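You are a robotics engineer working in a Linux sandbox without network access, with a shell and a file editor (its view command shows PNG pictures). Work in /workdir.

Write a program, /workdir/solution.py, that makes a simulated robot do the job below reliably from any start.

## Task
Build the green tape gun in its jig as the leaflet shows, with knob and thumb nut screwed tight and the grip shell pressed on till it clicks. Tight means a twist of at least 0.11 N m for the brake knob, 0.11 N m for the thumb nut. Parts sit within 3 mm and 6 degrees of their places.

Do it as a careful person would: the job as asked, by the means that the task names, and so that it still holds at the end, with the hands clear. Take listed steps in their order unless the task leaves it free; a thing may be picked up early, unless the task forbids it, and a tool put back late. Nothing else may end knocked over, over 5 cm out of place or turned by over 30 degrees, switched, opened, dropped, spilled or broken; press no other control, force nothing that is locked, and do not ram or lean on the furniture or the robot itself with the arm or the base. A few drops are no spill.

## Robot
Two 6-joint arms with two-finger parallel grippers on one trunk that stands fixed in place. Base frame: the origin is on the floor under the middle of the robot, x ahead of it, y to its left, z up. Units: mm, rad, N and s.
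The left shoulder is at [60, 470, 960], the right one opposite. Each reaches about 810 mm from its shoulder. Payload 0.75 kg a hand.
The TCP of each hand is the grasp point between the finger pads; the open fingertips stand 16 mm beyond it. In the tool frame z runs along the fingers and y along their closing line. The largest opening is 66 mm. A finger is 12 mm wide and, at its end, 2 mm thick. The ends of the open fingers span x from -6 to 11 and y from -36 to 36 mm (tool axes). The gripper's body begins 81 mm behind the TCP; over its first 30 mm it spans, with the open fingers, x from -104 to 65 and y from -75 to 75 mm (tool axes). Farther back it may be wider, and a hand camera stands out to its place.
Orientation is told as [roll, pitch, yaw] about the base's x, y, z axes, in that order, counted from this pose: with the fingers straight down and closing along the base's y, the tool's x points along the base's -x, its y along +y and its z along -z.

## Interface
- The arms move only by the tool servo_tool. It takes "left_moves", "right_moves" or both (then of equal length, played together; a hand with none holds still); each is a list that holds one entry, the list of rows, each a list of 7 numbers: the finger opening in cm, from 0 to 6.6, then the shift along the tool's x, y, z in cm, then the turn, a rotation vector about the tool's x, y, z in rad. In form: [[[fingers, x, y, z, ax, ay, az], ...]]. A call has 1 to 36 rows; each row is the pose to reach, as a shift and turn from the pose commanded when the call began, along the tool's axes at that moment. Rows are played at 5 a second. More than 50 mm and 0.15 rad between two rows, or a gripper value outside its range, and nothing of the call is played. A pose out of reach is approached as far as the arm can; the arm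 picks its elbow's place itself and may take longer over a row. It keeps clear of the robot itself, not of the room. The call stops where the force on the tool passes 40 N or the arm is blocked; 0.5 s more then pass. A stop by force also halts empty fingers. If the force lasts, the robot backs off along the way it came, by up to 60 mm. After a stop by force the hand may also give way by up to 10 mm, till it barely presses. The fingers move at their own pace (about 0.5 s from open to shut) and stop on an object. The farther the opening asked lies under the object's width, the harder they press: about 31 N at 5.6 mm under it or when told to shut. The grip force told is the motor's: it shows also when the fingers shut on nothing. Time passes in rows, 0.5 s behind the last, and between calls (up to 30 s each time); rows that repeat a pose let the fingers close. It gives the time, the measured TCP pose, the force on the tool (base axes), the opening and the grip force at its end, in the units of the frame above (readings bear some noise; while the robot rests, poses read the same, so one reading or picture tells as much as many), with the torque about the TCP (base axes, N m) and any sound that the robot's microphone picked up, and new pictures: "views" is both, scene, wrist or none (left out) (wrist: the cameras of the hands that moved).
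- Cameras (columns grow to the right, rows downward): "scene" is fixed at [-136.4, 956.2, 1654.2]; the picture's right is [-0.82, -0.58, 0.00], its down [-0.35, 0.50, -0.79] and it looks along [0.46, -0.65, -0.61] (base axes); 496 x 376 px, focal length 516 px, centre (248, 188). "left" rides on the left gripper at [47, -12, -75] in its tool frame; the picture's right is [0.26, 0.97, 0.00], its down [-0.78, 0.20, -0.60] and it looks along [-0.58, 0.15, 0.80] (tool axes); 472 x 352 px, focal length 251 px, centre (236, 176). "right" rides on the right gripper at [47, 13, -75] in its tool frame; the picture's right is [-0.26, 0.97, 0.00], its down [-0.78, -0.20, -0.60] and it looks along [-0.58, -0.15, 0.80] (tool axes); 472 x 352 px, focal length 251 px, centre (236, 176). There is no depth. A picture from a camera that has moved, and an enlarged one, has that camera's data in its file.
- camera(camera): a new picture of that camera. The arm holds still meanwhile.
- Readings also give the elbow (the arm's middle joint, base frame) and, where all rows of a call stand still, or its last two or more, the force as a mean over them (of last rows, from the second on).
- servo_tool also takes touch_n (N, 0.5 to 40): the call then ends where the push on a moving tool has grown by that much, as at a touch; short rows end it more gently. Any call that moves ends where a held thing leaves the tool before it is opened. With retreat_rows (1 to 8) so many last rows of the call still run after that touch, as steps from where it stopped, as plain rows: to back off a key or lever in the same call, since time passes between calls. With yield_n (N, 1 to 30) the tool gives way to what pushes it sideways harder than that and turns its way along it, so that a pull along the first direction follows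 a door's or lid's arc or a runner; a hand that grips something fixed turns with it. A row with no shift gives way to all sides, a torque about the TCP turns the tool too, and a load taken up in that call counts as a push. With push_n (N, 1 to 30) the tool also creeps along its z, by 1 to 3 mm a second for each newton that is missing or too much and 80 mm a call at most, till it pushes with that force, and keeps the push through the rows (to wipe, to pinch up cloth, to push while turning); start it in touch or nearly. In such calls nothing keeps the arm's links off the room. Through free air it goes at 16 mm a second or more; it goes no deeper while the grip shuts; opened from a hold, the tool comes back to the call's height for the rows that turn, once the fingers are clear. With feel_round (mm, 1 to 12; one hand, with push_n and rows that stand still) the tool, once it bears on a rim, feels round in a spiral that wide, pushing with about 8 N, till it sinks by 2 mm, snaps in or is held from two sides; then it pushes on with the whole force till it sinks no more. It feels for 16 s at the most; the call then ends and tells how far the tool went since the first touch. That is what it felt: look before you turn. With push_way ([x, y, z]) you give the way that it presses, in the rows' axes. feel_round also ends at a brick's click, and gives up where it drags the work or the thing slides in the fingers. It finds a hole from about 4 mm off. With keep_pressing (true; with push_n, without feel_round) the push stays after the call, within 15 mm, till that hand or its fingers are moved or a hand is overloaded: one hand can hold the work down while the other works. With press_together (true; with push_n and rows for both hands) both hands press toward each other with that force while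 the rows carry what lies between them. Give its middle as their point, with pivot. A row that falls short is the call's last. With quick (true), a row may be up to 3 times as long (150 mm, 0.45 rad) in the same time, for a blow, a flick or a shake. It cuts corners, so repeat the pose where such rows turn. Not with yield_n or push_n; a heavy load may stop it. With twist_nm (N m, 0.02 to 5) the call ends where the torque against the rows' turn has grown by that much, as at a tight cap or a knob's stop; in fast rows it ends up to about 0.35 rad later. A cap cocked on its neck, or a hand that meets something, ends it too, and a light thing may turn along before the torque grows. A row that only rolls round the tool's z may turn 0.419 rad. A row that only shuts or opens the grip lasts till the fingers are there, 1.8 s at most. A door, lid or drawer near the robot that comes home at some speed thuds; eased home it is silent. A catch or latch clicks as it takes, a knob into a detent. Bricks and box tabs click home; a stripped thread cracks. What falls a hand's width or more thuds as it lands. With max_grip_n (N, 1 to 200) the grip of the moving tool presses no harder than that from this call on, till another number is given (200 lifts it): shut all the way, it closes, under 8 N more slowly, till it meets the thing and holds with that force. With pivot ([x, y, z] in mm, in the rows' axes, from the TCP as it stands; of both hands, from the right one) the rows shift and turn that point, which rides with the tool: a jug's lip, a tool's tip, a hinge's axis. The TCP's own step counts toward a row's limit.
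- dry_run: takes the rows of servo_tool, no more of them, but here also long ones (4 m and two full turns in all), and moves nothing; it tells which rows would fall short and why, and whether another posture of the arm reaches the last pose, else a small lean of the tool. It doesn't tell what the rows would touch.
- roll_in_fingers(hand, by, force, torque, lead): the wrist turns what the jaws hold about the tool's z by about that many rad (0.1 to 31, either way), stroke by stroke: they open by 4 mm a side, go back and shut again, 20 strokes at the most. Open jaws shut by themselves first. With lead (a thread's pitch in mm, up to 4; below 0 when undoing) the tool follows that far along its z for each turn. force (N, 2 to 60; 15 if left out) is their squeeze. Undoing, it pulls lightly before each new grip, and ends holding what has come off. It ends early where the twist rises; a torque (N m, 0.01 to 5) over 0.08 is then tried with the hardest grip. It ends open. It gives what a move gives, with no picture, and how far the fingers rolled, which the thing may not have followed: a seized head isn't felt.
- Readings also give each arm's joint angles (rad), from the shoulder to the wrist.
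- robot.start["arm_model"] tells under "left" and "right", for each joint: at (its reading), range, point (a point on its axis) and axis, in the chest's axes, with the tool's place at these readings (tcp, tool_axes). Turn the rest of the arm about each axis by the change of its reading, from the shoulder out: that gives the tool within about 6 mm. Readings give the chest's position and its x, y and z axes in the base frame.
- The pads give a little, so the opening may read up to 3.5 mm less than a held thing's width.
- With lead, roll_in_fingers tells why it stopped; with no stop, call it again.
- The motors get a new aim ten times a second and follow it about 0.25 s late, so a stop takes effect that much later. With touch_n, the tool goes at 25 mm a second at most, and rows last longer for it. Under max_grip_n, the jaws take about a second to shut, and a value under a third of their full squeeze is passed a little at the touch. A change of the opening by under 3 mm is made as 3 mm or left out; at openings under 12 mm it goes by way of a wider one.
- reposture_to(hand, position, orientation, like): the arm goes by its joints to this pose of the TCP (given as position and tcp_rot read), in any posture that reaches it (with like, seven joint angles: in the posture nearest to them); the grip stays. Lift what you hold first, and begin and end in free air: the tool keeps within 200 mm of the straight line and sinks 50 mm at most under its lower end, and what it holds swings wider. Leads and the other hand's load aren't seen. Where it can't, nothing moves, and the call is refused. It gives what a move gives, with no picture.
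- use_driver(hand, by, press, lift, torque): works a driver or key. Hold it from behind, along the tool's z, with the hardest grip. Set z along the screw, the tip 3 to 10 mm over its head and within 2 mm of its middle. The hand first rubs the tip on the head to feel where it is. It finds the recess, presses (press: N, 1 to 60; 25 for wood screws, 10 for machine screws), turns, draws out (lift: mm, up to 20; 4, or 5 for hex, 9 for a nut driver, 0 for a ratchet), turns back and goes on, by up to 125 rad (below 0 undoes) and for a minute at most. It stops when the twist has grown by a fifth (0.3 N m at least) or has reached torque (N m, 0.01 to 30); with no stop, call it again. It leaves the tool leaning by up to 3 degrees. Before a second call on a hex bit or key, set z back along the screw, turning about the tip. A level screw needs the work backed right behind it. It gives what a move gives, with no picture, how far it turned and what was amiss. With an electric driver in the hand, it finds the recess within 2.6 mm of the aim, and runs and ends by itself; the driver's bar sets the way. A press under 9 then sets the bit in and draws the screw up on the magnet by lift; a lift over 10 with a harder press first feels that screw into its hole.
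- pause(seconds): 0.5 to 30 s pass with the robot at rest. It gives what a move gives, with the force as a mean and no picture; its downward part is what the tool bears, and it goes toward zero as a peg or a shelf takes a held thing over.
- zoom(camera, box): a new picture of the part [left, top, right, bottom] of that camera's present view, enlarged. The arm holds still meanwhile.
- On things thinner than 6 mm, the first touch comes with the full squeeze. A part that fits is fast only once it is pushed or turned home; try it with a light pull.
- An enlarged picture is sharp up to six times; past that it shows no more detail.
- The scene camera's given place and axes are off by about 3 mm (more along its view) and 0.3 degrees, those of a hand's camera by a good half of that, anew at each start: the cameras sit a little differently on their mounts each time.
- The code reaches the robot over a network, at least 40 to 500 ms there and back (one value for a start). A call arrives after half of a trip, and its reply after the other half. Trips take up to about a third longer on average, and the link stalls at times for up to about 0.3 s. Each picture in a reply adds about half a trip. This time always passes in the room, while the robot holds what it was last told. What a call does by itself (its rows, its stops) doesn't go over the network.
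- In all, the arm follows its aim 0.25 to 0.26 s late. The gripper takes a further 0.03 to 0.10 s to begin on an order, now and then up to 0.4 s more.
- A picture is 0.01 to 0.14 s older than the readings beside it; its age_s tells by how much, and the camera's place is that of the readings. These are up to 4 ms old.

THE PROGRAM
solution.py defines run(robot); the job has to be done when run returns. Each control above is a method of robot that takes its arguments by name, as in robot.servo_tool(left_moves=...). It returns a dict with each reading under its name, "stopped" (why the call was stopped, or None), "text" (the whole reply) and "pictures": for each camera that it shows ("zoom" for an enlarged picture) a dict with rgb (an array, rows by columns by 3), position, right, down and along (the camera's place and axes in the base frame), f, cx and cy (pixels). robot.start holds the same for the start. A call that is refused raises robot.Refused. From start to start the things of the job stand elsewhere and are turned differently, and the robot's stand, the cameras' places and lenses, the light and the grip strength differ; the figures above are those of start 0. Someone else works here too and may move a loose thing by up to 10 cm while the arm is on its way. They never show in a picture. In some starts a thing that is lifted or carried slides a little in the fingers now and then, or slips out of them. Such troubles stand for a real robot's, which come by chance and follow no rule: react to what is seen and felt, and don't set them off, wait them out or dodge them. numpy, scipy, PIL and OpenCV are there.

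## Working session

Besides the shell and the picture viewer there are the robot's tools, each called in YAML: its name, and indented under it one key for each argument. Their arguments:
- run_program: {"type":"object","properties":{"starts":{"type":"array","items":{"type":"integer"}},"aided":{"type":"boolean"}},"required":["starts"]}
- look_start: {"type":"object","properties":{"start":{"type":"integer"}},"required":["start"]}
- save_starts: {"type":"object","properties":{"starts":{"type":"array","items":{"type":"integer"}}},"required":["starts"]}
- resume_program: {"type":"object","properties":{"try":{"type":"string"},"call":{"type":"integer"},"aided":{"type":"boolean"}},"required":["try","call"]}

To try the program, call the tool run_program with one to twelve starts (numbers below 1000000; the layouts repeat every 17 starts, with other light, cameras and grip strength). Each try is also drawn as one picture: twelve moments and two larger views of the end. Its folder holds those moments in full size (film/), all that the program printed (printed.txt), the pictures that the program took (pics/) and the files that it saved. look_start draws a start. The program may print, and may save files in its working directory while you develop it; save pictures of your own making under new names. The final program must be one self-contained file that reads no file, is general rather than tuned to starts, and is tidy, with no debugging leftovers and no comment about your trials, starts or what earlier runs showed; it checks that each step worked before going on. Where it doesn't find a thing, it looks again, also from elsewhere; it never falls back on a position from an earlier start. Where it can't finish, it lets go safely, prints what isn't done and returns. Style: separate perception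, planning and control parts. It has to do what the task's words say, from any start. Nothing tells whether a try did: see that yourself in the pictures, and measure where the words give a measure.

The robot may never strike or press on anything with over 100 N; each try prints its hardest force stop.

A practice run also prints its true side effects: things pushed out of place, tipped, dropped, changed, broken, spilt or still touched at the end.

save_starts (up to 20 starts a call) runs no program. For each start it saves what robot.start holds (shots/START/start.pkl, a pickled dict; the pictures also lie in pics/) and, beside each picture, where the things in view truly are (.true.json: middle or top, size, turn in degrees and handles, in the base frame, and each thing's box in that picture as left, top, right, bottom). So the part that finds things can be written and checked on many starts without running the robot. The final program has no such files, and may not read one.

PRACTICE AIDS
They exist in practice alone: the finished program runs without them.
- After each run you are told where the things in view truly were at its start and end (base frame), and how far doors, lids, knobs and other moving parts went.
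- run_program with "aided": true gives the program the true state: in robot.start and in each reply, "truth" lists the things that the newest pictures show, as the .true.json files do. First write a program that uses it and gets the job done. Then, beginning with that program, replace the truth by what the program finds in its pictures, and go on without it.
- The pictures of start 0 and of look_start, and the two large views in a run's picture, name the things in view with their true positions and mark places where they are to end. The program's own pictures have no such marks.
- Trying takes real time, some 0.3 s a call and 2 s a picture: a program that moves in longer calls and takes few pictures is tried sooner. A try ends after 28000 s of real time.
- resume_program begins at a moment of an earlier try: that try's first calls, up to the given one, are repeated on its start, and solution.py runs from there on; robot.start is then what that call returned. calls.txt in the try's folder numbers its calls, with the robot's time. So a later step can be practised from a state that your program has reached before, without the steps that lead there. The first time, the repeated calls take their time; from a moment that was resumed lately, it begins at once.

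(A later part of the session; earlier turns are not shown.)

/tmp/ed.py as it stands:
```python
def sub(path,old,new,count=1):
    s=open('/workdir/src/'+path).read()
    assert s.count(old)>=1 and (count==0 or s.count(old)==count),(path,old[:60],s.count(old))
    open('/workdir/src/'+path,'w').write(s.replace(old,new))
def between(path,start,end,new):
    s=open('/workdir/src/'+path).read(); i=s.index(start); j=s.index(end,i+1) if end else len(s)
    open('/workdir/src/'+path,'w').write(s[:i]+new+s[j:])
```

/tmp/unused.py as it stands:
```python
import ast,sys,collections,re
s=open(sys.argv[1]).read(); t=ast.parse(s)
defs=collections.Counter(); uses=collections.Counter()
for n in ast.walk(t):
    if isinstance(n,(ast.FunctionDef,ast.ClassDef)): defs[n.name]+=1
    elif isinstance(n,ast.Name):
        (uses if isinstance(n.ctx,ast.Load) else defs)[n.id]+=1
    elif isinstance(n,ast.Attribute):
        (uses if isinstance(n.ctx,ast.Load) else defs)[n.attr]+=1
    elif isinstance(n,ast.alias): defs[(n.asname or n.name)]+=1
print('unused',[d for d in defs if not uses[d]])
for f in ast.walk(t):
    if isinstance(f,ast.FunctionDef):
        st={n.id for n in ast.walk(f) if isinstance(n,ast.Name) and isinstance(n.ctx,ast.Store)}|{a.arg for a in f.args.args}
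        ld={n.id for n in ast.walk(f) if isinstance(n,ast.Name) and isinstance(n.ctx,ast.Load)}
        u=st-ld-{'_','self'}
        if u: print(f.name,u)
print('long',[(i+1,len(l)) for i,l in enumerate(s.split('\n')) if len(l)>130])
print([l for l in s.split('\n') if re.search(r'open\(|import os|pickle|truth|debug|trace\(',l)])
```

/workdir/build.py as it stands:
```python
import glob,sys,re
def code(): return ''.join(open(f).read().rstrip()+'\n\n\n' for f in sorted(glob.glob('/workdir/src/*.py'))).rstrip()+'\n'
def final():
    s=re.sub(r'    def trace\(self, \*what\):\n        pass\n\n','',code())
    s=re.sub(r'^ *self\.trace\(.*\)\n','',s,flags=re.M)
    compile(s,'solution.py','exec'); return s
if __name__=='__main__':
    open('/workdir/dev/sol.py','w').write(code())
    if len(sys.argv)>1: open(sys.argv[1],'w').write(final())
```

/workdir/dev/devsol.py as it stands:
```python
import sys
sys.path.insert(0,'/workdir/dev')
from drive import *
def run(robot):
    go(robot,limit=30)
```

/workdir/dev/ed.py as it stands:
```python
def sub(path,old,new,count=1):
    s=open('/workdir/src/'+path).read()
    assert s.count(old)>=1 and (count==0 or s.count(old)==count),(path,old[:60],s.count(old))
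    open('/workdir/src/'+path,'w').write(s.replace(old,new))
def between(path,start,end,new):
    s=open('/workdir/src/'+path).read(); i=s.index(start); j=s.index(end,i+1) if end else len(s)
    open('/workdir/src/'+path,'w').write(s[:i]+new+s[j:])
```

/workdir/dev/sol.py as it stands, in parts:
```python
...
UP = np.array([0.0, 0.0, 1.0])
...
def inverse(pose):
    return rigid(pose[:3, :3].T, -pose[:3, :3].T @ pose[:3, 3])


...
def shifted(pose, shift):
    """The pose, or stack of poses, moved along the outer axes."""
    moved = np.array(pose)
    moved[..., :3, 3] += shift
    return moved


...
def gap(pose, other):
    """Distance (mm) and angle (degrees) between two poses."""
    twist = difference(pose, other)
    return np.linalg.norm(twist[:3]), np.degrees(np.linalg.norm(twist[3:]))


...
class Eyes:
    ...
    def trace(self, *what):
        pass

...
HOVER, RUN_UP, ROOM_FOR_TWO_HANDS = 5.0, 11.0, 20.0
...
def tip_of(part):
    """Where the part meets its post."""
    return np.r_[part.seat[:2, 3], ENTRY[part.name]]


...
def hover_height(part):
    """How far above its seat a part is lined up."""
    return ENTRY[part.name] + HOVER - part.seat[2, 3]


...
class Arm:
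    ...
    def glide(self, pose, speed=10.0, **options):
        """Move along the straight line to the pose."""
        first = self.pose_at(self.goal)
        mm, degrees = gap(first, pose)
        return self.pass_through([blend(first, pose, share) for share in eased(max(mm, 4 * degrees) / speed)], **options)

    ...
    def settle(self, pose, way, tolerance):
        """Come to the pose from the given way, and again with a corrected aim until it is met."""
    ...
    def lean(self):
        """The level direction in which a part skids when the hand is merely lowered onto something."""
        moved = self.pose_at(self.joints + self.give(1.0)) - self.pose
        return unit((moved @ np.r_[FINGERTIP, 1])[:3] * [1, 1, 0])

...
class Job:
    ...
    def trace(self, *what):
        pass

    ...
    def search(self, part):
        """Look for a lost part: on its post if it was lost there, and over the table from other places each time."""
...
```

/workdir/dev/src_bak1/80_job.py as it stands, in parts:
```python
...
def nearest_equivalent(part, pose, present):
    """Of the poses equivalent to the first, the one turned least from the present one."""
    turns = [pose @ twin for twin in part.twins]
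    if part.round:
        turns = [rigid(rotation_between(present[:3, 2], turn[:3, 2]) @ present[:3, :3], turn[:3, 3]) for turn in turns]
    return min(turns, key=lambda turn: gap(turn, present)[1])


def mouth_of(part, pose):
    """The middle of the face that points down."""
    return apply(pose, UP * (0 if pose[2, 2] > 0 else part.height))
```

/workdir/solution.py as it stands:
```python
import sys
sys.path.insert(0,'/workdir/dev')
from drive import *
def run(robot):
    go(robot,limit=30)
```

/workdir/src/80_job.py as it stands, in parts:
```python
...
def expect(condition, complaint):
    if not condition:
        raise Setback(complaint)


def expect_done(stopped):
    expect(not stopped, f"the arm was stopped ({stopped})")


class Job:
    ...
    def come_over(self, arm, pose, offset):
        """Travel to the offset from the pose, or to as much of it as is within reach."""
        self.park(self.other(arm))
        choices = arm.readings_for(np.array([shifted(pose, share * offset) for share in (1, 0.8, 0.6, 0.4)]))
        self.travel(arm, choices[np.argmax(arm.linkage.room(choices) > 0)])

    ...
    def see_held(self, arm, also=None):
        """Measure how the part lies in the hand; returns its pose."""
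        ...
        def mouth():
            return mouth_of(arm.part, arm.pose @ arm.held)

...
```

```bash
cd /workdir && for s in 133 129; do echo "## $s"; sed -n '/checkpoint shell/,$p' runs/043_start$s/trace.txt | grep -v "unregistered\|pushed\|found" | sed 's/  */ /g' | cut -c1-130 | tail -n +2 | head -62 | awk '/move shell .* seat/{p=1} p' | head -24; done; python3 - <<'E'
import re,glob,numpy as np,collections
rows=collections.defaultdict(list)
for f in sorted(glob.glob('/workdir/runs/03[89]_*/trace.txt')+glob.glob('/workdir/runs/04[023]_*/trace.txt')):
    last=None
    for l in open(f):
        m=re.search(r'line up (\w+) \[(.*?)\] (\S+)',l)
        if m: last=(m[1],np.array(m[2].split(),float)); continue
        m=re.search(r'lower (\w+) 0 \[(.*?)\]',l)
        if m and last: rows[m[1]].append([last[1][2],np.linalg.norm(np.array(m[2].split(),float)[:2]),0]); last=None
        m=re.match(r'!! (\w+): it did not go',l)
        if m: rows[m[1]][-1][2]=1
for k,v in rows.items():
    v=np.array(v); lo=v[:,0]>4
    print(k,len(v),'z miss med %.1f'%np.median(v[:,0]),'low:',lo.sum(),'fails',v[lo,2].sum(),'lat %.1f'%(v[lo,1].mean() if lo.any() else 0),'| else',(~lo).sum(),'fails',v[~lo,2].sum(),'lat %.1f'%v[~lo,1].mean())
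E
```

```text
## 133
[759 1906s] move shell right seat
[765 1920s] held shell v71 sup 0.62 sc 5.1 [ 40.6 -73.1 41.3] tilt 7 n3 in [ 7.2 -0.3 17.5] w 32.3
[765 1920s] line up shell [1. 0.2 4.1] 0.4
[770 1933s] lower shell 0 [-2.1 2.6 4.6]
[772 1939s] lower shell 3 [-5.8 0.7 4.5]
[774 1944s] lower shell 3 [-3.5 8.6 5.2]
[776 1950s] lower shell 5 [-11.5 7. 3.6]
[778 1955s] lower shell 7 [-11.8 13.2 2.8]
[779 1957s] lower shell 9 [-13.4 12.2 2.5]
[783 1958s] held shell v72 sup 0.69 sc 5.8 [ 26.2 -60.3 39.2] tilt 7 n3 in [ 6.8 -0.3 18.3] w 32.0
!! shell: it did not go onto its post
[784 1963s] move shell right set down
[790 1980s] held shell v73 sup 0.63 sc 4.5 [-106. -203.3 30. ] tilt 2 n3 in [ 6.7 -0.5 17.5] w 32.0
[799 2007s] seen shell v74 sup 0.76 sc 6.3 [-104.6 -198.7 5.2] tilt 0 n2
[802 2014s] at grasp shell right [0. 0.5 0.4] 3.5 1.5
[804 2017s] shut shell 32.3 33
[806 2019s] held shell v75 sup 0.80 sc 5.3 [-107.4 -198.7 45.5] tilt 7 n1 in [35.8 0.5 42.9] w 32.3
[806 2019s] move shell right seat
[812 2031s] held shell v76 sup 0.71 sc 6.7 [ 41.1 -74.2 43. ] tilt 5 n3 in [37.6 0.9 41.4] w 32.3
[812 2031s] line up shell [1.5 2. 2.4] 5.4
[816 2036s] held shell v77 sup 0.70 sc 6.1 [ 43.1 -72.2 47.2] tilt 1 n3 in [36.8 1.2 40.6] w 32.3
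[816 2036s] line up shell [-0.4 -0.5 -1.7] 1.5
[818 2042s] lower shell 0 [0.8 0.3 4.2]
[819 2044s] lower shell 3 [ 0.2 -0.1 2.2]
## 129
[642 1464s] move shell right seat
[648 1480s] held shell v61 sup 0.71 sc 6.0 [ 44.6 -73.6 43.7] tilt 5 n3 in [26.2 0.7 34.1] w 32.0
[648 1480s] line up shell [-3.7 0.4 1.8] 4.5
[655 1489s] held shell v62 sup 0.69 sc 5.7 [ 41.8 -74.5 40.2] tilt 1 n3 in [26. 1. 33.9] w 32.0
[655 1489s] line up shell [0.1 1.1 5.3] 0.5
[660 1501s] lower shell 0 [-0.9 0. 2.8]
[661 1502s] lower shell 3 [ 0.7 1.3 11.8]
[662 1504s] lower shell 3 [-1.2 -0.3 8.7]
[663 1506s] lower shell 5 [-2.2 -1.8 3.6]
[664 1507s] lower shell 7 [-2.4 -1.9 3.5]
[665 1509s] lower shell 9 [-2.7 -2.1 3.2]
[669 1510s] held shell v63 sup 0.69 sc 5.8 [ 39.2 -75.8 41.1] tilt 1 n3 in [25.7 1. 34.3] w 32.0
!! shell: it did not go onto its post
[670 1513s] move shell right seat
[677 1527s] held shell v64 sup 0.65 sc 6.4 [ 38.9 -76.2 40.8] tilt 5 n3 in [26.3 1.1 33.7] w 32.0
[677 1527s] line up shell [1.3 2.2 4.6] 2.3
[684 1536s] held shell v65 sup 0.67 sc 6.8 [ 38.2 -75.4 42.6] tilt 7 n3 in [26.2 0.8 33.9] w 32.0
[684 1536s] line up shell [1.8 1.6 2.9] 0.2
[688 1546s] lower shell 0 [0.1 0.5 4.9]
[690 1551s] lower shell 3 [-3.5 -1.1 5.1]
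[692 1556s] lower shell 3 [0.3 1.8 4.2]
[694 1561s] lower shell 5 [-2.5 -1.1 4.1]
[696 1566s] lower shell 7 [ 1.1 -0. 2.3]
[700 1567s] held shell v66 sup 0.63 sc 6.4 [ 41.3 -73.5 40.7] tilt 5 n3 in [26.2 0.8 33.9] w 32.0
washer 26 z miss med 1.4 low: 1 fails 0.0 lat 0.9 | else 25 fails 0.0 lat 0.8
hub 26 z miss med 3.5 low: 7 fails 0.0 lat 0.6 | else 19 fails 0.0 lat 0.9
roll 26 z miss med 0.5 low: 11 fails 0.0 lat 0.7 | else 15 fails 0.0 lat 1.3
knob 28 z miss med 3.8 low: 13 fails 1.0 lat 0.8 | else 15 fails 1.0 lat 0.9
guide 26 z miss med -1.6 low: 2 fails 0.0 lat 1.5 | else 24 fails 0.0 lat 0.8
rubber 26 z miss med 2.6 low: 6 fails 0.0 lat 0.8 | else 20 fails 0.0 lat 0.9
wiper 26 z miss med 2.2 low: 5 fails 0.0 lat 0.9 | else 21 fails 0.0 lat 0.8
cheek 26 z miss med 2.5 low: 4 fails 0.0 lat 0.8 | else 22 fails 0.0 lat 0.6
nut 28 z miss med 0.7 low: 4 fails 2.0 lat 1.9 | else 24 fails 0.0 lat 0.7
shell 28 z miss med -0.6 low: 3 fails 2.0 lat 1.7 | else 25 fails 0.0 lat 1.0
```

```bash
cd /workdir/dev && sed -n '/def line_up/,/def let_settle/p;/    def seat(self/,/self.line_up/p' ../src/80_job.py
```

```text
    def line_up(self, arm, slant):
        """Hold the part over its post, a shade against the way it would skid; returns the seat, turned as the part is."""
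        part = arm.part
        for _ in range(3):
            pose = self.see_held(arm, tip_of(part))
            seat = nearest_equivalent(part, self.scene.seat(part), pose) @ slant
            above = shifted(seat, UP * hover_height(part) - 0.5 * arm.lean())
            miss, tilt = np.linalg.norm((mouth_of(part, above) - mouth_of(part, pose))[:2]), gap(seat, pose)[1]
            self.trace("line up", part, mouth_of(part, above) - mouth_of(part, pose), tilt)
            expect(miss < 25 and tilt < 25, "it has shifted in the fingers")
            expect_done(arm.settle(above @ inverse(arm.held), UP, 0.8))
            if miss < 2.5 and tilt < 2:
                break
        return seat

    def lower(self, arm, seat, enough, reach=0.0):
        """Lower the part to the pose; while it stays above the height that is enough, press and rub it, so far each way."""
        def mouth():
            return mouth_of(arm.part, arm.pose @ arm.held)

        arm.glide(seat @ inverse(arm.held), 4)
        self.trace("lower", arm.part, 0, mouth() - mouth_of(arm.part, seat))
        if mouth()[2] < enough:
            return True
        for force, side in ((3, -1), (3, 1), (5, -1), (7, 1), (9, 0)):
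            arm.bear(force)
            if side and mouth()[2] >= enough and (reach or not arm.part.round):
                off = (mouth() - mouth_of(arm.part, seat)) @ arm.lean()
                arm.rub(seat[:3, 3], side * reach - off, 0 if arm.part.round else 3)
            self.trace("lower", arm.part, force, mouth() - mouth_of(arm.part, seat))
            if mouth()[2] < enough:
                break
        sunk = mouth()[2] < enough
        arm.relax()
        return sunk

    def let_settle(self, arm, seat):
    def seat(self, arm, option):
        """Slip the part over its post, see that it went on, lower it and let go."""
        part = arm.part
        release, hover, planned = RELEASE.get(part.name, 0), hover_height(part), option.pose @ arm.held
        slant = rigid(nearest_equivalent(part, part.seat, planned)[:3, :3].T @ planned[:3, :3])
        self.come_over(arm, shifted(option.pose, UP * (hover - release)), UP * 18)
        expect_done(arm.glide(shifted(option.pose, UP * (hover - release)), 6))
        self.watch(arm, sight_marks(part, shifted(part.seat, UP * hover)))
        seat = self.line_up(arm, slant)
```

```bash
cd /workdir/dev && python3 - <<'E'
from ed import *
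between('80_job.py','''        for _ in range(3):
            pose = self.see_held(arm, tip_of(part))
            seat =''','''        return seat

    def lower''','''        for _ in range(3):
            pose = self.see_held(arm, tip_of(part))
            seat = nearest_equivalent(part, self.scene.seat(part), pose) @ slant
            above = shifted(seat, UP * hover_height(part) - 0.5 * arm.lean())
            miss, tilt = mouth_of(part, above) - mouth_of(part, pose), gap(seat, pose)[1]
            self.trace("line up", part, miss, tilt)
            expect(np.linalg.norm(miss[:2]) < 25 and tilt < 25, "it has shifted in the fingers")
            expect_done(arm.settle(above @ inverse(arm.held), UP, 0.8))
            if np.linalg.norm(miss[:2]) < 2.5 and miss[2] < HOVER - 1 and tilt < 2:
                break
''')
sub('80_job.py','''            if mouth()[2] < enough:
                break
        sunk''','''            if mouth()[2] < enough or np.linalg.norm((mouth() - mouth_of(arm.part, seat))[:2]) > 8:
                break
        sunk''')
sub('80_job.py','''        self.come_over(arm, shifted(option.pose, UP * (hover - release)), UP * 18)
        expect_done(arm.glide(shifted(option.pose, UP * (hover - release)), 6))
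''','''        arrival = shifted(option.pose, UP * (hover + 2.5 - release))
        self.come_over(arm, arrival, UP * 16)
        expect_done(arm.glide(arrival, 6))
''')
E
cd .. && python3 build.py && cp dev/devsol.py solution.py
```

```text
(no output)
```

run_program:
  starts: [135,136,137,138,139,141]
  aided: false

```text
start 135: the program ran to its end; ended at 1568 s after 728 calls; force stops 0; side effects: none; picture: runs/044_start135/film.png
truly, at the start (base frame, mm): felt washer middle [480.0, 125.0, 765.0], turned -90.0 degrees; tape hub middle [381.0, 138.0, 770.0], turned 125.0 degrees; red tape roll middle [705.0, 262.0, 774.0], turned 41.0 degrees; rubber roller middle [678.0, -136.0, 780.0], turned 99.0 degrees; guide roller middle [539.0, -202.0, 780.0], turned 103.0 degrees; tape wiper middle [602.0, -400.0, 759.0], turned 32.0 degrees; cheek plate middle [580.0, -305.0, 765.0], turned -90.0 degrees; brake knob middle [676.0, 101.0, 762.0], turned 63.0 degrees; thumb nut middle [380.0, -116.0, 746.0], turned -171.0 degrees; grip shell middle [503.0, -408.0, 760.0], turned -127.0 degrees; tape gun frame middle [564.0, -61.0, 793.0], turned -90.0 degrees; tape gun board middle [555.0, -50.0, 757.0], turned -90.0 degrees
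truly, at the end (base frame, mm): tape hub middle [600.0, 25.0, 791.0], turned -148.0 degrees; red tape roll middle [600.0, 25.0, 788.0], turned 32.0 degrees; rubber roller middle [523.0, -25.0, 783.0], turned 66.0 degrees; guide roller middle [540.0, -57.0, 783.0], turned 92.0 degrees; tape wiper middle [497.0, 22.0, 783.0], turned -62.0 degrees; cheek plate middle [523.0, -26.0, 812.0], turned -62.0 degrees; brake knob middle [600.0, 25.0, 830.0], turned 42.0 degrees; thumb nut middle [523.0, -26.0, 822.0], turned -79.0 degrees; grip shell middle [597.0, -123.0, 790.0], turned -89.0 degrees
truly, parts that move: first clear tape length turns from 0 (shut) to 140 (open) degrees: -0 at the start, -0 to -0 on the way, -0 at the end; orange gun brake knob turns from 0 (shut) to 180 (open) degrees: 0 at the start, 0 to 0 on the way, 0 at the end; orange gun hub turns from 0 (shut) to 360 (open) degrees: -0 at the start, -0 to -0 on the way, -0 at the end; orange gun tape guide turns from 0 (shut) to 38 (open) degrees: -0.2 at the start, -0.2 to -0.2 on the way, -0.2 at the end; orange gun roller turns from 0 (shut) to 360 (open) degrees: -0 at the start, -0 to -0 on the way, -0 at the end; second clear tape length turns from 0 (shut) to 140 (open) degrees: 0 at the start, 0 to 0 on the way, 0 at the end; orange gun wiper turns from -20 (shut) to 50 (open) degrees: 0 at the start, 0 to 0 on the way, 0 at the end
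LEFT [] calls 728 cpu 155

start 136: the program ran to its end; ended at 1546 s after 675 calls; force stops 0; side effects: none; picture: runs/044_start136/film.png
truly, at the start (base frame, mm): felt washer middle [430.0, 275.0, 765.0], turned -90.0 degrees; tape hub middle [415.0, 429.0, 784.0], turned 94.0 degrees; red tape roll middle [557.0, 386.0, 778.0], turned -114.0 degrees; rubber roller middle [445.0, -60.0, 780.0], turned -90.0 degrees; guide roller middle [662.0, -123.0, 747.0], turned -94.0 degrees; tape wiper middle [574.0, -175.0, 762.0], turned -103.0 degrees; cheek plate middle [530.0, -155.0, 765.0], turned -91.0 degrees; brake knob middle [545.0, 266.0, 762.0], turned -7.0 degrees; thumb nut middle [448.0, -240.0, 760.0], turned -6.0 degrees; grip shell middle [603.0, -262.0, 759.0], turned -112.0 degrees; tape gun board middle [505.0, 100.0, 757.0], turned -90.0 degrees; tape gun frame middle [514.0, 89.0, 793.0], turned -90.0 degrees
truly, at the end (base frame, mm): tape hub middle [551.0, 175.0, 791.0], turned 35.0 degrees; red tape roll middle [551.0, 175.0, 788.0], turned -121.0 degrees; rubber roller middle [472.0, 125.0, 783.0], turned -102.0 degrees; guide roller middle [489.0, 94.0, 783.0], turned 125.0 degrees; tape wiper middle [448.0, 173.0, 783.0], turned -63.0 degrees; cheek plate middle [472.0, 126.0, 812.0], turned -63.0 degrees; brake knob middle [551.0, 175.0, 830.0], turned 23.0 degrees; thumb nut middle [472.0, 126.0, 822.0], turned -75.0 degrees; grip shell middle [545.0, 27.0, 790.0], turned -91.0 degrees
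truly, parts that move: orange gun brake knob turns from 0 (shut) to 180 (open) degrees: 0 at the start, 0 to 0 on the way, 0 at the end; orange gun hub turns from 0 (shut) to 360 (open) degrees: -0 at the start, -0 to -0 on the way, -0 at the end; orange gun tape guide turns from 0 (shut) to 38 (open) degrees: -0.2 at the start, -0.2 to -0.2 on the way, -0.2 at the end; first clear tape length turns from 0 (shut) to 140 (open) degrees: -0 at the start, -0 to -0 on the way, -0 at the end; second clear tape length turns from 0 (shut) to 140 (open) degrees: 0 at the start, 0 to 0 on the way, 0 at the end; orange gun roller turns from 0 (shut) to 360 (open) degrees: -0 at the start, -0 to -0 on the way, -0 at the end
LEFT [] calls 675 cpu 187

start 137: the program ran to its end; ended at 1956 s after 813 calls; force stops 0; side effects: none; picture: runs/044_start137/film.png
truly, at the start (base frame, mm): felt washer middle [480.0, 125.0, 765.0], turned -90.0 degrees; tape hub middle [379.0, 100.0, 770.0], turned -76.0 degrees; red tape roll middle [692.0, 273.0, 774.0], turned -171.0 degrees; rubber roller middle [492.0, -235.0, 780.0], turned -96.0 degrees; guide roller middle [557.0, -212.0, 780.0], turned -115.0 degrees; tape wiper middle [528.0, -381.0, 759.0], turned -111.0 degrees; cheek plate middle [580.0, -305.0, 765.0], turned -90.0 degrees; brake knob middle [575.0, 109.0, 762.0], turned -15.0 degrees; thumb nut middle [393.0, -13.0, 746.0], turned -29.0 degrees; grip shell middle [692.0, -360.0, 759.0], turned 102.0 degrees; tape gun board middle [555.0, -50.0, 757.0], turned -90.0 degrees; tape gun frame middle [564.0, -61.0, 793.0], turned -90.0 degrees
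truly, at the end (base frame, mm): tape hub middle [601.0, 24.0, 791.0], turned -136.0 degrees; red tape roll middle [601.0, 24.0, 788.0], turned 167.0 degrees; rubber roller middle [523.0, -26.0, 783.0], turned 29.0 degrees; guide roller middle [539.0, -57.0, 783.0], turned -56.0 degrees; tape wiper middle [498.0, 22.0, 783.0], turned -65.0 degrees; cheek plate middle [523.0, -26.0, 812.0], turned -62.0 degrees; brake knob middle [601.0, 24.0, 830.0], turned 61.0 degrees; thumb nut middle [522.0, -26.0, 822.0], turned -69.0 degrees; grip shell middle [596.0, -124.0, 790.0], turned -90.0 degrees
truly, parts that move: orange gun brake knob turns from 0 (shut) to 180 (open) degrees: 0 at the start, 0 to 0 on the way, 0 at the end; orange gun hub turns from 0 (shut) to 360 (open) degrees: -0 at the start, -0 to -0 on the way, -0 at the end; orange gun tape guide turns from 0 (shut) to 38 (open) degrees: -0.2 at the start, -0.2 to -0.2 on the way, -0.2 at the end; first clear tape length turns from 0 (shut) to 140 (open) degrees: -0 at the start, -0 to -0 on the way, -0 at the end; second clear tape length turns from 0 (shut) to 140 (open) degrees: 0 at the start, 0 to 0 on the way, 0 at the end; orange gun roller turns from 0 (shut) to 360 (open) degrees: -0 at the start, -0 to -0 on the way, -0 at the end
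LEFT [] calls 813 cpu 304

start 138: the program ran to its end; ended at 1477 s after 648 calls; force stops 0; side effects: none; picture: runs/044_start138/film.png
truly, at the start (base frame, mm): felt washer middle [430.0, 175.0, 765.0], turned -90.0 degrees; tape hub middle [337.0, 214.0, 778.0], turned 95.0 degrees; red tape roll middle [587.0, 321.0, 778.0], turned 81.0 degrees; rubber roller middle [487.0, -164.0, 780.0], turned -117.0 degrees; guide roller middle [442.0, -192.0, 780.0], turned -17.0 degrees; tape wiper middle [533.0, -386.0, 745.0], turned -5.0 degrees; cheek plate middle [530.0, -255.0, 765.0], turned -90.0 degrees; brake knob middle [590.0, 225.0, 762.0], turned -121.0 degrees; thumb nut middle [399.0, 14.0, 760.0], turned 11.0 degrees; grip shell middle [600.0, -255.0, 761.0], turned -90.0 degrees; tape gun frame middle [514.0, -11.0, 793.0], turned -90.0 degrees; tape gun board middle [505.0, 0.0, 757.0], turned -90.0 degrees
truly, at the end (base frame, mm): tape hub middle [551.0, 74.0, 791.0], turned -148.0 degrees; red tape roll middle [551.0, 74.0, 788.0], turned 61.0 degrees; rubber roller middle [472.0, 25.0, 783.0], turned -6.0 degrees; guide roller middle [488.0, -6.0, 783.0], turned 56.0 degrees; tape wiper middle [447.0, 72.0, 783.0], turned -63.0 degrees; cheek plate middle [472.0, 25.0, 812.0], turned -63.0 degrees; brake knob middle [551.0, 74.0, 830.0], turned -163.0 degrees; thumb nut middle [472.0, 25.0, 822.0], turned -11.0 degrees; grip shell middle [545.0, -74.0, 790.0], turned -91.0 degrees; orange gun brake knob middle [721.0, -464.0, 823.0], turned to 0.0 degrees (shut 0.0, open 180.0)
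truly, parts that move: orange gun brake knob turns from 0 (shut) to 180 (open) degrees: 0 at the start, 0 to 0 on the way, 0 at the end; orange gun hub turns from 0 (shut) to 360 (open) degrees: -0 at the start, -0 to -0 on the way, -0 at the end; orange gun tape guide turns from 0 (shut) to 38 (open) degrees: -0.2 at the start, -0.2 to -0.2 on the way, -0.2 at the end; orange gun roller turns from 0 (shut) to 360 (open) degrees: -0 at the start, -0 to -0 on the way, -0 at the end; first clear tape length turns from 0 (shut) to 140 (open) degrees: -0 at the start, -0 to -0 on the way, -0 at the end; second clear tape length turns from 0 (shut) to 140 (open) degrees: 0 at the start, 0 to 0 on the way, 0 at the end
LEFT [] calls 648 cpu 188

start 139: the program ran to its end; ended at 1408 s after 641 calls; force stops 0; side effects: none; picture: runs/044_start139/film.png
truly, at the start (base frame, mm): felt washer middle [430.0, 175.0, 765.0], turned -90.0 degrees; tape hub middle [413.0, 371.0, 780.0], turned 37.0 degrees; red tape roll middle [582.0, 359.0, 776.0], turned 92.0 degrees; rubber roller middle [547.0, -170.0, 780.0], turned 154.0 degrees; guide roller middle [445.0, -225.0, 780.0], turned -90.0 degrees; tape wiper middle [479.0, -355.0, 757.0], turned -37.0 degrees; cheek plate middle [530.0, -255.0, 765.0], turned -90.0 degrees; brake knob middle [578.0, 163.0, 762.0], turned 23.0 degrees; thumb nut middle [388.0, 37.0, 760.0], turned 159.0 degrees; grip shell middle [614.0, -294.0, 761.0], turned -61.0 degrees; tape gun board middle [505.0, 0.0, 757.0], turned -90.0 degrees; tape gun frame middle [514.0, -11.0, 793.0], turned -90.0 degrees; tape gun leaflet middle [765.0, 82.0, 873.0], turned -88.0 degrees
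truly, at the end (base frame, mm): tape hub middle [550.0, 75.0, 791.0], turned -95.0 degrees; red tape roll middle [551.0, 75.0, 788.0], turned 25.0 degrees; rubber roller middle [471.0, 26.0, 783.0], turned 177.0 degrees; guide roller middle [487.0, -5.0, 783.0], turned -145.0 degrees; tape wiper middle [447.0, 73.0, 783.0], turned -63.0 degrees; cheek plate middle [471.0, 26.0, 812.0], turned -62.0 degrees; brake knob middle [550.0, 75.0, 830.0], turned 44.0 degrees; thumb nut middle [471.0, 26.0, 822.0], turned 146.0 degrees; grip shell middle [545.0, -73.0, 790.0], turned -91.0 degrees
truly, parts that move: orange gun brake knob turns from 0 (shut) to 180 (open) degrees: 0 at the start, 0 to 0 on the way, 0 at the end; orange gun hub turns from 0 (shut) to 360 (open) degrees: -0 at the start, -0 to -0 on the way, -0 at the end; orange gun tape guide turns from 0 (shut) to 38 (open) degrees: -0.2 at the start, -0.2 to -0.2 on the way, -0.2 at the end; orange gun roller turns from 0 (shut) to 360 (open) degrees: -0 at the start, -0 to -0 on the way, -0 at the end
LEFT [] calls 641 cpu 185

start 141: the program ran to its end; ended at 1812 s after 792 calls; force stops 0; side effects: none; picture: runs/044_start141/film.png
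truly, at the start (base frame, mm): felt washer middle [430.0, 225.0, 765.0], turned -90.0 degrees; tape hub middle [362.0, 389.0, 782.0], turned -152.0 degrees; red tape roll middle [622.0, 387.0, 775.0], turned 175.0 degrees; rubber roller middle [631.0, -113.0, 780.0], turned 163.0 degrees; guide roller middle [519.0, -111.0, 780.0], turned -34.0 degrees; tape wiper middle [563.0, -313.0, 765.0], turned -24.0 degrees; cheek plate middle [530.0, -205.0, 765.0], turned -90.0 degrees; brake knob middle [619.0, 234.0, 762.0], turned 17.0 degrees; grip shell middle [646.0, -242.0, 757.0], turned -84.0 degrees; tape gun board middle [505.0, 50.0, 757.0], turned -90.0 degrees; tape gun frame middle [514.0, 39.0, 793.0], turned -90.0 degrees
truly, at the end (base frame, mm): tape hub middle [551.0, 124.0, 791.0], turned 39.0 degrees; red tape roll middle [550.0, 123.0, 788.0], turned 135.0 degrees; rubber roller middle [472.0, 74.0, 783.0], turned 125.0 degrees; guide roller middle [488.0, 44.0, 783.0], turned -51.0 degrees; cheek plate middle [472.0, 75.0, 812.0], turned -63.0 degrees; brake knob middle [551.0, 124.0, 830.0], turned -10.0 degrees; thumb nut middle [472.0, 75.0, 822.0], turned 162.0 degrees; grip shell middle [545.0, -24.0, 790.0], turned -91.0 degrees
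truly, parts that move: orange gun brake knob turns from 0 (shut) to 180 (open) degrees: 0 at the start, 0 to 0 on the way, 0 at the end; orange gun hub turns from 0 (shut) to 360 (open) degrees: -0 at the start, -0 to -0 on the way, -0 at the end; orange gun tape guide turns from 0 (shut) to 38 (open) degrees: -0.2 at the start, -0.2 to -0.2 on the way, -0.2 at the end; orange gun roller turns from 0 (shut) to 360 (open) degrees: -0 at the start, -0 to -0 on the way, -0 at the end; orange gun wiper turns from -20 (shut) to 50 (open) degrees: 0 at the start, 0 to 0 on the way, 0 at the end; first clear tape length turns from 0 (shut) to 140 (open) degrees: 0 at the start, 0 to 0 on the way, 0 at the end; second clear tape length turns from 0 (shut) to 140 (open) degrees: 0 at the start, 0 to 0 on the way, 0 at the end
shell: not where it was
LEFT [] calls 792 cpu 334
```

```bash
cd /workdir && ls runs | tail -3 && head -5 solution.py && ./odd.py 044 1.5 | grep -v "unregistered\|move wiper\|move cheek"; grep -h "heard" runs/04[34]_*/trace.txt | cut -c1-100 | head -14
```

```text
044_start138
044_start139
044_start141
import sys
sys.path.insert(0,'/workdir/dev')
from drive import *
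def run(robot):
    go(robot,limit=30)
##### 044_start135
[188 337s] at grasp knob left [-0.2 -0.8 -0.7] 3.8 0.4
[448 944s] at grasp wiper right [1.3 -2.4 -0.3] 3.0 1.3
!! LEFT [] calls 728 cpu 155
was47/28 hub144/76 rol233/129 kno315/180 gui744/328 rub808/369 wip899/428 che1018/499 nut1096/550 she1475/677 1558
##### 044_start136
[278 682s] at grasp guide right [0.2 -1. -0.5] 5.2 0
[395 900s] at grasp wiper right [1.2 0. -1.1] 4.1 1.5
<419 servo_tool> right hand out of reach, approached as far as the arm can: row 15 (row 15: the arm can't take that pose
[531 1151s] at grasp nut right [-0.8 1.2 1. ] 3.5 0.5
[626 1452s] at grasp shell right [-1.4 1.1 -1. ] 3.8 1.5
!! LEFT [] calls 675 cpu 187
was56/28 hub170/80 rol265/129 kno344/171 gui641/265 rub771/333 wip853/376 che990/448 nut1129/525 she1424/620 1536
##### 044_start137
[163 325s] seen knob v17 sup 0.54 sc 3.5 [19.4 163.6 10.1] t 5 n2
[526 1146s] move nut left hand over
[726 1747s] at grasp shell right [0.2 0.3 -1.1] 3.7 0
[730 1752s] move shell right hand over
[748 1804s] move shell left set down
!! LEFT [] calls 813 cpu 304
was50/28 hub151/75 rol237/119 kno308/159 gui723/287 rub808/338 wip885/386 che1010/453 nut1098/505 she1511/634 1947
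##### 044_start138
[31 83s] seen washer v1 sup 0.49 sc 4.3 [-75.1 176.2 10.8] t 0 n2
[389 871s] at grasp wiper right [-0.3 -1.7 0.4] 4.5 1.3
[445 973s] at grasp cheek right [-0. 0.1 -0.4] 4.2 0.9
[631 1428s] seen shell v63 sup 0.53 sc 6.2 [41. -73. 36.2] t 0 n4
!! LEFT [] calls 648 cpu 188
was48/28 hub164/84 rol248/127 kno318/169 gui678/278 rub764/329 wip838/373 che947/438 nut1041/493 she1350/585 1464
##### 044_start139
[267 650s] at grasp guide right [3.8 0.7 2.1] 1.1 0.0
[280 672s] held guide v25 sup 0.57 sc 2.9 [-17.7 -8. 91.1] t 3 n4 in [11.1 -0.2 18.7] w 13.1
[293 685s] held guide v27 sup 0.56 sc 2.8 [-15.6 -5.6 82.6] t 2 n4 in [11.2 -0.4 18.4] w 13.1
[371 806s] at grasp wiper right [-0.5 0.7 0.6] 3.0 1.5
[596 1338s] at grasp shell right [0. 0.4 0.2] 4.7 0.3
!! LEFT [] calls 641 cpu 185
was47/28 hub143/75 rol218/113 kno290/152 gui619/254 rub714/315 wip788/365 che892/426 nut982/480 she1309/586 1398
##### 044_start141
[54 119s] held washer v4 sup 0.57 sc 3.9 [45.1 74.9 77.1] t 0 n4 in [3.5 0. 11.6] w 33.1
<624 servo_tool> right hand out of reach, approached as far as the arm can: row 14 (row 14: the arm can't take that pose
[646 1452s] seen shell v58 sup 0.51 sc 0.0 [136.6 -290.9 15.9] t 90 n2
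[648 1452s] seen shell v59 sup 0.57 sc 0.0 [129.7 -294. 25.3] t 35 n2
!! shell: not where it was
[711 1657s] at grasp shell right [-0.1 0.8 -1.3] 5.7 1.4
[715 1661s] move shell right hand over
[733 1705s] move shell left hand over
!! LEFT [] calls 792 cpu 334
was47/28 hub137/69 rol217/113 kno292/153 gui685/274 rub759/321 wip841/375 che977/453 nut1068/508 she1397/622 1804
   <722 servo_tool> heard: snap
   <797 servo_tool> heard: snap
   <688 servo_tool> heard: snap
   <695 servo_tool> heard: snap
   <844 servo_tool> heard: snap
   <735 servo_tool> heard: snap
   <724 servo_tool> heard: snap
   <671 servo_tool> heard: snap
   <809 servo_tool> heard: snap
   <643 servo_tool> heard: snap
   <637 servo_tool> heard: snap
   <788 servo_tool> heard: snap
```

```bash
cd /workdir && python3 build.py solution.py && cp solution.py dev/final_v2.py && python3 /tmp/unused.py solution.py && diff dev/final_v1.py solution.py | grep '^>' | cut -c1-150; wc -l solution.py; md5sum solution.py
```

```text
unused ['__init__', '_']
long []
['        doubt = np.degrees(np.sqrt(np.trace(np.linalg.inv(camera.prior)[3:, 3:])))']
>                  for start in (held, squared(part, held, width)) for swing in range(-90, 91, 6)]
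> def squared(part, held, width):
>     """The held part with its nearest faces flat on the pads, and midway between them."""
>     held = pinch @ rigid(turn) @ inverse(pinch) @ held
>     x, y, z = (apply(held, part.mesh.cloud) - FINGERTIP).T
>     across = y[(np.abs(x) < 7) & (np.abs(y) < width / 2 + 8) & (np.abs(z + 12) < 13)]
>     return shifted(held, [0, -(across.min() + across.max()) / 2, 0]) if len(across) else held
> STEPS_PER_PART, SETBACKS_PER_GRIP = 30, 4
>         self.searches = self.setbacks = 0
>     def shut_on(self, arm, part, pose, target, grasp, leeway):
>         """Grip the part, which centres it between the fingers; they open again unless it is as wide as it should be."""
>         aside = apply(inverse(arm.pose) @ target, FINGERTIP) * [0, 1, 0]
>         arm.part, arm.held, arm.span = part, shifted(inverse(arm.pose) @ pose, -aside), grasp.width
>         if stopped or not self.shut_on(arm, part, pose, target, pick.grasp, 7):
>         self.failed_picks, self.misfit, self.at_post, self.setbacks = [], False, False, 0
>         """Bring the held part one step nearer to its seat; one that gets no further is laid down, to be taken afresh."""
>         if move is None or self.setbacks == SETBACKS_PER_GRIP:
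>         if not (taken and self.shut_on(taker, part, pose, target, taking.grasp, 2)):
>             miss, tilt = mouth_of(part, above) - mouth_of(part, pose), gap(seat, pose)[1]
>             expect(np.linalg.norm(miss[:2]) < 25 and tilt < 25, "it has shifted in the fingers")
>             if np.linalg.norm(miss[:2]) < 2.5 and miss[2] < HOVER - 1 and tilt < 2:
>             if mouth()[2] < enough or np.linalg.norm((mouth() - mouth_of(arm.part, seat))[:2]) > 8:
>         arrival = shifted(option.pose, UP * (hover + 2.5 - release))
>         self.come_over(arm, arrival, UP * 16)
>         expect_done(arm.glide(arrival, 6))
>                 self.setbacks += 1
2950 solution.py
2d1c0a480d112b7ef3c4364d944e8cf4  solution.py
```

run_program:
  starts: [142,143,144,145,146,147]
  aided: false

```text
start 142: the program ran to its end; ended at 1674 s after 732 calls; force stops 0; side effects: none; picture: runs/045_start142/film.png
truly, at the start (base frame, mm): felt washer middle [480.0, 125.0, 765.0], turned -90.0 degrees; tape hub middle [426.0, -38.0, 784.0], turned -90.0 degrees; red tape roll middle [602.0, 311.0, 776.0], turned -77.0 degrees; rubber roller middle [600.0, -213.0, 780.0], turned 35.0 degrees; guide roller middle [516.0, -240.0, 780.0], turned 79.0 degrees; tape wiper middle [547.0, -387.0, 759.0], turned 180.0 degrees; cheek plate middle [580.0, -305.0, 765.0], turned -90.0 degrees; brake knob middle [638.0, 133.0, 762.0], turned 88.0 degrees; thumb nut middle [460.0, -336.0, 760.0], turned 136.0 degrees; grip shell middle [650.0, -305.0, 761.0], turned -90.0 degrees; tape gun board middle [555.0, -50.0, 757.0], turned -90.0 degrees; tape gun frame middle [564.0, -61.0, 793.0], turned -90.0 degrees
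truly, at the end (base frame, mm): tape hub middle [599.0, 25.0, 791.0], turned -100.0 degrees; red tape roll middle [599.0, 25.0, 788.0], turned -159.0 degrees; rubber roller middle [522.0, -26.0, 783.0], turned 106.0 degrees; guide roller middle [539.0, -57.0, 783.0], turned 150.0 degrees; tape wiper middle [497.0, 22.0, 783.0], turned -63.0 degrees; cheek plate middle [522.0, -26.0, 812.0], turned -62.0 degrees; brake knob middle [599.0, 25.0, 830.0], turned 112.0 degrees; thumb nut middle [522.0, -26.0, 822.0], turned 75.0 degrees; grip shell middle [596.0, -123.0, 790.0], turned -90.0 degrees
truly, parts that move: first clear tape length turns from 0 (shut) to 140 (open) degrees: -0 at the start, -0 to -0 on the way, -0 at the end; orange gun brake knob turns from 0 (shut) to 180 (open) degrees: 0 at the start, 0 to 0 on the way, 0 at the end; orange gun hub turns from 0 (shut) to 360 (open) degrees: -0 at the start, -0 to -0 on the way, -0 at the end; orange gun tape guide turns from 0 (shut) to 38 (open) degrees: -0.2 at the start, -0.2 to -0.2 on the way, -0.2 at the end; orange gun roller turns from 0 (shut) to 360 (open) degrees: -0 at the start, -0 to -0 on the way, -0 at the end; second clear tape length turns from 0 (shut) to 140 (open) degrees: 0 at the start, 0 to 0 on the way, 0 at the end; third clear tape length turns from 0 (shut) to 140 (open) degrees: 0 at the start, 0 to 0 on the way, 0 at the end
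The tape gun is built.

start 143: the program ran to its end; ended at 1700 s after 766 calls; force stops 0; side effects: none; picture: runs/045_start143/film.png
truly, at the start (base frame, mm): felt washer middle [480.0, 125.0, 765.0], turned -90.0 degrees; tape hub middle [377.0, 90.0, 777.0], turned 84.0 degrees; red tape roll middle [608.0, 283.0, 778.0], turned -109.0 degrees; rubber roller middle [495.0, -210.0, 780.0], turned -90.0 degrees; guide roller middle [501.0, -260.0, 780.0], turned 93.0 degrees; tape wiper middle [533.0, -401.0, 757.0], turned 77.0 degrees; cheek plate middle [580.0, -305.0, 765.0], turned -90.0 degrees; brake knob middle [662.0, 102.0, 762.0], turned 157.0 degrees; thumb nut middle [380.0, -163.0, 746.0], turned -114.0 degrees; grip shell middle [635.0, -419.0, 757.0], turned -1.0 degrees; tape gun board middle [555.0, -50.0, 757.0], turned -90.0 degrees; tape gun frame middle [564.0, -61.0, 793.0], turned -90.0 degrees
truly, at the end (base frame, mm): tape hub middle [601.0, 24.0, 791.0], turned -168.0 degrees; red tape roll middle [602.0, 24.0, 788.0], turned -152.0 degrees; rubber roller middle [523.0, -26.0, 783.0], turned 23.0 degrees; guide roller middle [539.0, -57.0, 783.0], turned 50.0 degrees; tape wiper middle [498.0, 21.0, 783.0], turned -63.0 degrees; cheek plate middle [523.0, -26.0, 812.0], turned -62.0 degrees; brake knob middle [601.0, 24.0, 830.0], turned -177.0 degrees; thumb nut middle [523.0, -26.0, 822.0], turned -17.0 degrees; grip shell middle [597.0, -124.0, 790.0], turned -90.0 degrees
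truly, parts that move: orange gun brake knob turns from 0 (shut) to 180 (open) degrees: 0 at the start, 0 to 0 on the way, 0 at the end; orange gun hub turns from 0 (shut) to 360 (open) degrees: -0 at the start, -0 to -0 on the way, -0 at the end; orange gun tape guide turns from 0 (shut) to 38 (open) degrees: -0.2 at the start, -0.2 to -0.2 on the way, -0.2 at the end; orange gun roller turns from 0 (shut) to 360 (open) degrees: -0 at the start, -0 to -0 on the way, -0 at the end
The tape gun is built.

start 144: the program ran to its end; ended at 1575 s after 662 calls; force stops 0; side effects: none; picture: runs/045_start144/film.png
truly, at the start (base frame, mm): felt washer middle [430.0, 275.0, 765.0], turned -90.0 degrees; tape hub middle [403.0, 435.0, 784.0], turned -72.0 degrees; red tape roll middle [548.0, 427.0, 778.0], turned -137.0 degrees; rubber roller middle [593.0, -64.0, 780.0], turned 73.0 degrees; guide roller middle [552.0, -80.0, 780.0], turned 14.0 degrees; tape wiper middle [454.0, -229.0, 761.0], turned -85.0 degrees; cheek plate middle [530.0, -155.0, 765.0], turned -90.0 degrees; brake knob middle [510.0, 278.0, 762.0], turned -90.0 degrees; thumb nut middle [384.0, 157.0, 760.0], turned -69.0 degrees; grip shell middle [632.0, -229.0, 761.0], turned 131.0 degrees; tape gun board middle [505.0, 100.0, 757.0], turned -90.0 degrees; tape gun frame middle [514.0, 89.0, 793.0], turned -90.0 degrees
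truly, at the end (base frame, mm): tape hub middle [550.0, 175.0, 791.0], turned -26.0 degrees; red tape roll middle [550.0, 175.0, 788.0], turned 179.0 degrees; rubber roller middle [471.0, 126.0, 783.0], turned 33.0 degrees; guide roller middle [487.0, 95.0, 783.0], turned 54.0 degrees; tape wiper middle [447.0, 174.0, 783.0], turned -63.0 degrees; cheek plate middle [471.0, 126.0, 812.0], turned -63.0 degrees; brake knob middle [550.0, 175.0, 830.0], turned -82.0 degrees; thumb nut middle [471.0, 126.0, 822.0], turned -73.0 degrees; grip shell middle [544.0, 27.0, 790.0], turned -91.0 degrees
truly, parts that move: first clear tape length turns from 0 (shut) to 140 (open) degrees: -0 at the start, -0 to -0 on the way, -0 at the end; orange gun brake knob turns from 0 (shut) to 180 (open) degrees: 0 at the start, 0 to 0 on the way, 0 at the end; orange gun hub turns from 0 (shut) to 360 (open) degrees: -0 at the start, -0 to -0 on the way, -0 at the end; orange gun tape guide turns from 0 (shut) to 38 (open) degrees: -0.2 at the start, -0.2 to -0.2 on the way, -0.2 at the end; orange gun roller turns from 0 (shut) to 360 (open) degrees: -0 at the start, -0 to -0 on the way, -0 at the end; second clear tape length turns from 0 (shut) to 140 (open) degrees: 0 at the start, 0 to 0 on the way, 0 at the end
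The tape gun is built.

start 145: the program ran to its end; ended at 1541 s after 676 calls; force stops 0; side effects: none; picture: runs/045_start145/film.png
truly, at the start (base frame, mm): felt washer middle [480.0, 125.0, 765.0], turned -90.0 degrees; tape hub middle [447.0, 217.0, 784.0], turned 151.0 degrees; red tape roll middle [624.0, 182.0, 778.0], turned 105.0 degrees; rubber roller middle [495.0, -210.0, 780.0], turned -90.0 degrees; guide roller middle [625.0, -232.0, 780.0], turned 52.0 degrees; tape wiper middle [571.0, -414.0, 753.0], turned -102.0 degrees; cheek plate middle [580.0, -305.0, 765.0], turned -90.0 degrees; brake knob middle [527.0, 113.0, 762.0], turned -90.0 degrees; thumb nut middle [440.0, 58.0, 760.0], turned 155.0 degrees; grip shell middle [654.0, -398.0, 761.0], turned 107.0 degrees; tape gun frame middle [564.0, -61.0, 793.0], turned -90.0 degrees; tape gun board middle [555.0, -50.0, 757.0], turned -90.0 degrees
truly, at the end (base frame, mm): tape hub middle [600.0, 24.0, 791.0], turned -132.0 degrees; red tape roll middle [599.0, 24.0, 788.0], turned 124.0 degrees; rubber roller middle [523.0, -26.0, 783.0], turned -91.0 degrees; guide roller middle [539.0, -57.0, 783.0], turned 66.0 degrees; tape wiper middle [496.0, 21.0, 783.0], turned -61.0 degrees; cheek plate middle [522.0, -26.0, 812.0], turned -62.0 degrees; brake knob middle [600.0, 24.0, 830.0], turned -54.0 degrees; thumb nut middle [522.0, -26.0, 822.0], turned 130.0 degrees; grip shell middle [597.0, -124.0, 790.0], turned -90.0 degrees
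truly, parts that move: clear tape end turns from 0 (shut) to 140 (open) degrees: 0 at the start, 0 to 0 on the way, 0 at the end; eighth clear tape length turns from 0 (shut) to 140 (open) degrees: 0 at the start, 0 to 0 on the way, 0 at the end; orange gun brake knob turns from 0 (shut) to 180 (open) degrees: 0 at the start, 0 to 0 on the way, 0 at the end; orange gun hub turns from 0 (shut) to 360 (open) degrees: -0 at the start, -0 to -0 on the way, -0 at the end; orange gun tape guide turns from 0 (shut) to 38 (open) degrees: -0.2 at the start, -0.2 to -0.2 on the way, -0.2 at the end; first clear tape length turns from 0 (shut) to 140 (open) degrees: -0 at the start, -0 to -0 on the way, -0 at the end; second clear tape length turns from 0 (shut) to 140 (open) degrees: 0 at the start, 0 to 0 on the way, 0 at the end; orange gun wiper turns from -20 (shut) to 50 (open) degrees: 0 at the start, 0 to 0 on the way, 0 at the end
The tape gun is built.

start 146: the program ran to its end; ended at 1571 s after 673 calls; force stops 0; side effects: none; picture: runs/045_start146/film.png
truly, at the start (base frame, mm): felt washer middle [480.0, 225.0, 765.0], turned -90.0 degrees; tape hub middle [495.0, 325.0, 784.0], turned -90.0 degrees; red tape roll middle [633.0, 357.0, 778.0], turned 143.0 degrees; rubber roller middle [551.0, -113.0, 780.0], turned -137.0 degrees; guide roller middle [659.0, -129.0, 780.0], turned -20.0 degrees; tape wiper middle [681.0, -251.0, 759.0], turned 87.0 degrees; cheek plate middle [580.0, -205.0, 765.0], turned -90.0 degrees; brake knob middle [607.0, 225.0, 762.0], turned -172.0 degrees; thumb nut middle [459.0, -234.0, 760.0], turned -3.0 degrees; grip shell middle [502.0, -313.0, 755.0], turned -1.0 degrees; tape gun board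 middle [555.0, 50.0, 757.0], turned -90.0 degrees; tape gun frame middle [564.0, 39.0, 793.0], turned -90.0 degrees
truly, at the end (base frame, mm): tape hub middle [599.0, 125.0, 791.0], turned -172.0 degrees; red tape roll middle [599.0, 124.0, 788.0], turned 125.0 degrees; rubber roller middle [521.0, 75.0, 783.0], turned -155.0 degrees; guide roller middle [538.0, 44.0, 783.0], turned 10.0 degrees; tape wiper middle [496.0, 122.0, 783.0], turned -62.0 degrees; cheek plate middle [522.0, 75.0, 812.0], turned -62.0 degrees; brake knob middle [600.0, 125.0, 830.0], turned -165.0 degrees; thumb nut middle [522.0, 75.0, 822.0], turned 98.0 degrees; grip shell middle [595.0, -23.0, 790.0], turned -90.0 degrees
truly, parts that move: orange gun brake knob turns from 0 (shut) to 180 (open) degrees: 0 at the start, 0 to 0 on the way, 0 at the end; orange gun hub turns from 0 (shut) to 360 (open) degrees: -0 at the start, -0 to -0 on the way, -0 at the end; orange gun tape guide turns from 0 (shut) to 38 (open) degrees: -0.2 at the start, -0.2 to -0.2 on the way, -0.2 at the end; orange gun roller turns from 0 (shut) to 360 (open) degrees: -0 at the start, -0 to -0 on the way, -0 at the end; first clear tape length turns from 0 (shut) to 140 (open) degrees: -0 at the start, -0 to -0 on the way, -0 at the end; second clear tape length turns from 0 (shut) to 140 (open) degrees: 0 at the start, 0 to 0 on the way, 0 at the end
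The tape gun is built.

start 147: the program ran to its end; ended at 1648 s after 695 calls; force stops 0; side effects: none; picture: runs/045_start147/film.png
truly, at the start (base frame, mm): felt washer middle [480.0, 175.0, 765.0], turned -90.0 degrees; tape hub middle [450.0, 270.0, 784.0], turned 79.0 degrees; red tape roll middle [628.0, 317.0, 778.0], turned -114.0 degrees; rubber roller middle [495.0, -160.0, 780.0], turned -90.0 degrees; guide roller middle [653.0, -123.0, 780.0], turned -83.0 degrees; tape wiper middle [578.0, -349.0, 759.0], turned 152.0 degrees; cheek plate middle [580.0, -255.0, 765.0], turned -90.0 degrees; brake knob middle [546.0, 161.0, 762.0], turned -120.0 degrees; thumb nut middle [397.0, -255.0, 746.0], turned 164.0 degrees; grip shell middle [674.0, -258.0, 761.0], turned -14.0 degrees; tape gun board middle [555.0, 0.0, 757.0], turned -90.0 degrees; tape gun frame middle [564.0, -11.0, 793.0], turned -90.0 degrees
truly, at the end (base frame, mm): tape hub middle [600.0, 74.0, 791.0], turned 151.0 degrees; red tape roll middle [600.0, 73.0, 788.0], turned -165.0 degrees; rubber roller middle [522.0, 25.0, 783.0], turned -105.0 degrees; guide roller middle [538.0, -6.0, 783.0], turned -39.0 degrees; tape wiper middle [497.0, 72.0, 783.0], turned -63.0 degrees; cheek plate middle [522.0, 25.0, 812.0], turned -63.0 degrees; brake knob middle [601.0, 74.0, 830.0], turned -158.0 degrees; thumb nut middle [522.0, 25.0, 822.0], turned -93.0 degrees; grip shell middle [595.0, -74.0, 790.0], turned -91.0 degrees
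truly, parts that move: orange gun brake knob turns from 0 (shut) to 180 (open) degrees: 0 at the start, 0 to 0 on the way, 0 at the end; orange gun hub turns from 0 (shut) to 360 (open) degrees: -0 at the start, -0 to -0 on the way, -0 at the end; orange gun tape guide turns from 0 (shut) to 38 (open) degrees: -0.2 at the start, -0.2 to -0.2 on the way, -0.2 at the end; orange gun roller turns from 0 (shut) to 360 (open) degrees: -0 at the start, -0 to -0 on the way, -0 at the end; first clear tape length turns from 0 (shut) to 140 (open) degrees: -0 at the start, -0 to -0 on the way, -0 at the end; second clear tape length turns from 0 (shut) to 140 (open) degrees: 0 at the start, 0 to 0 on the way, 0 at the end; third clear tape length turns from 0 (shut) to 140 (open) degrees: 0 at the start, 0 to 0 on the way, 0 at the end
The tape gun is built.
```

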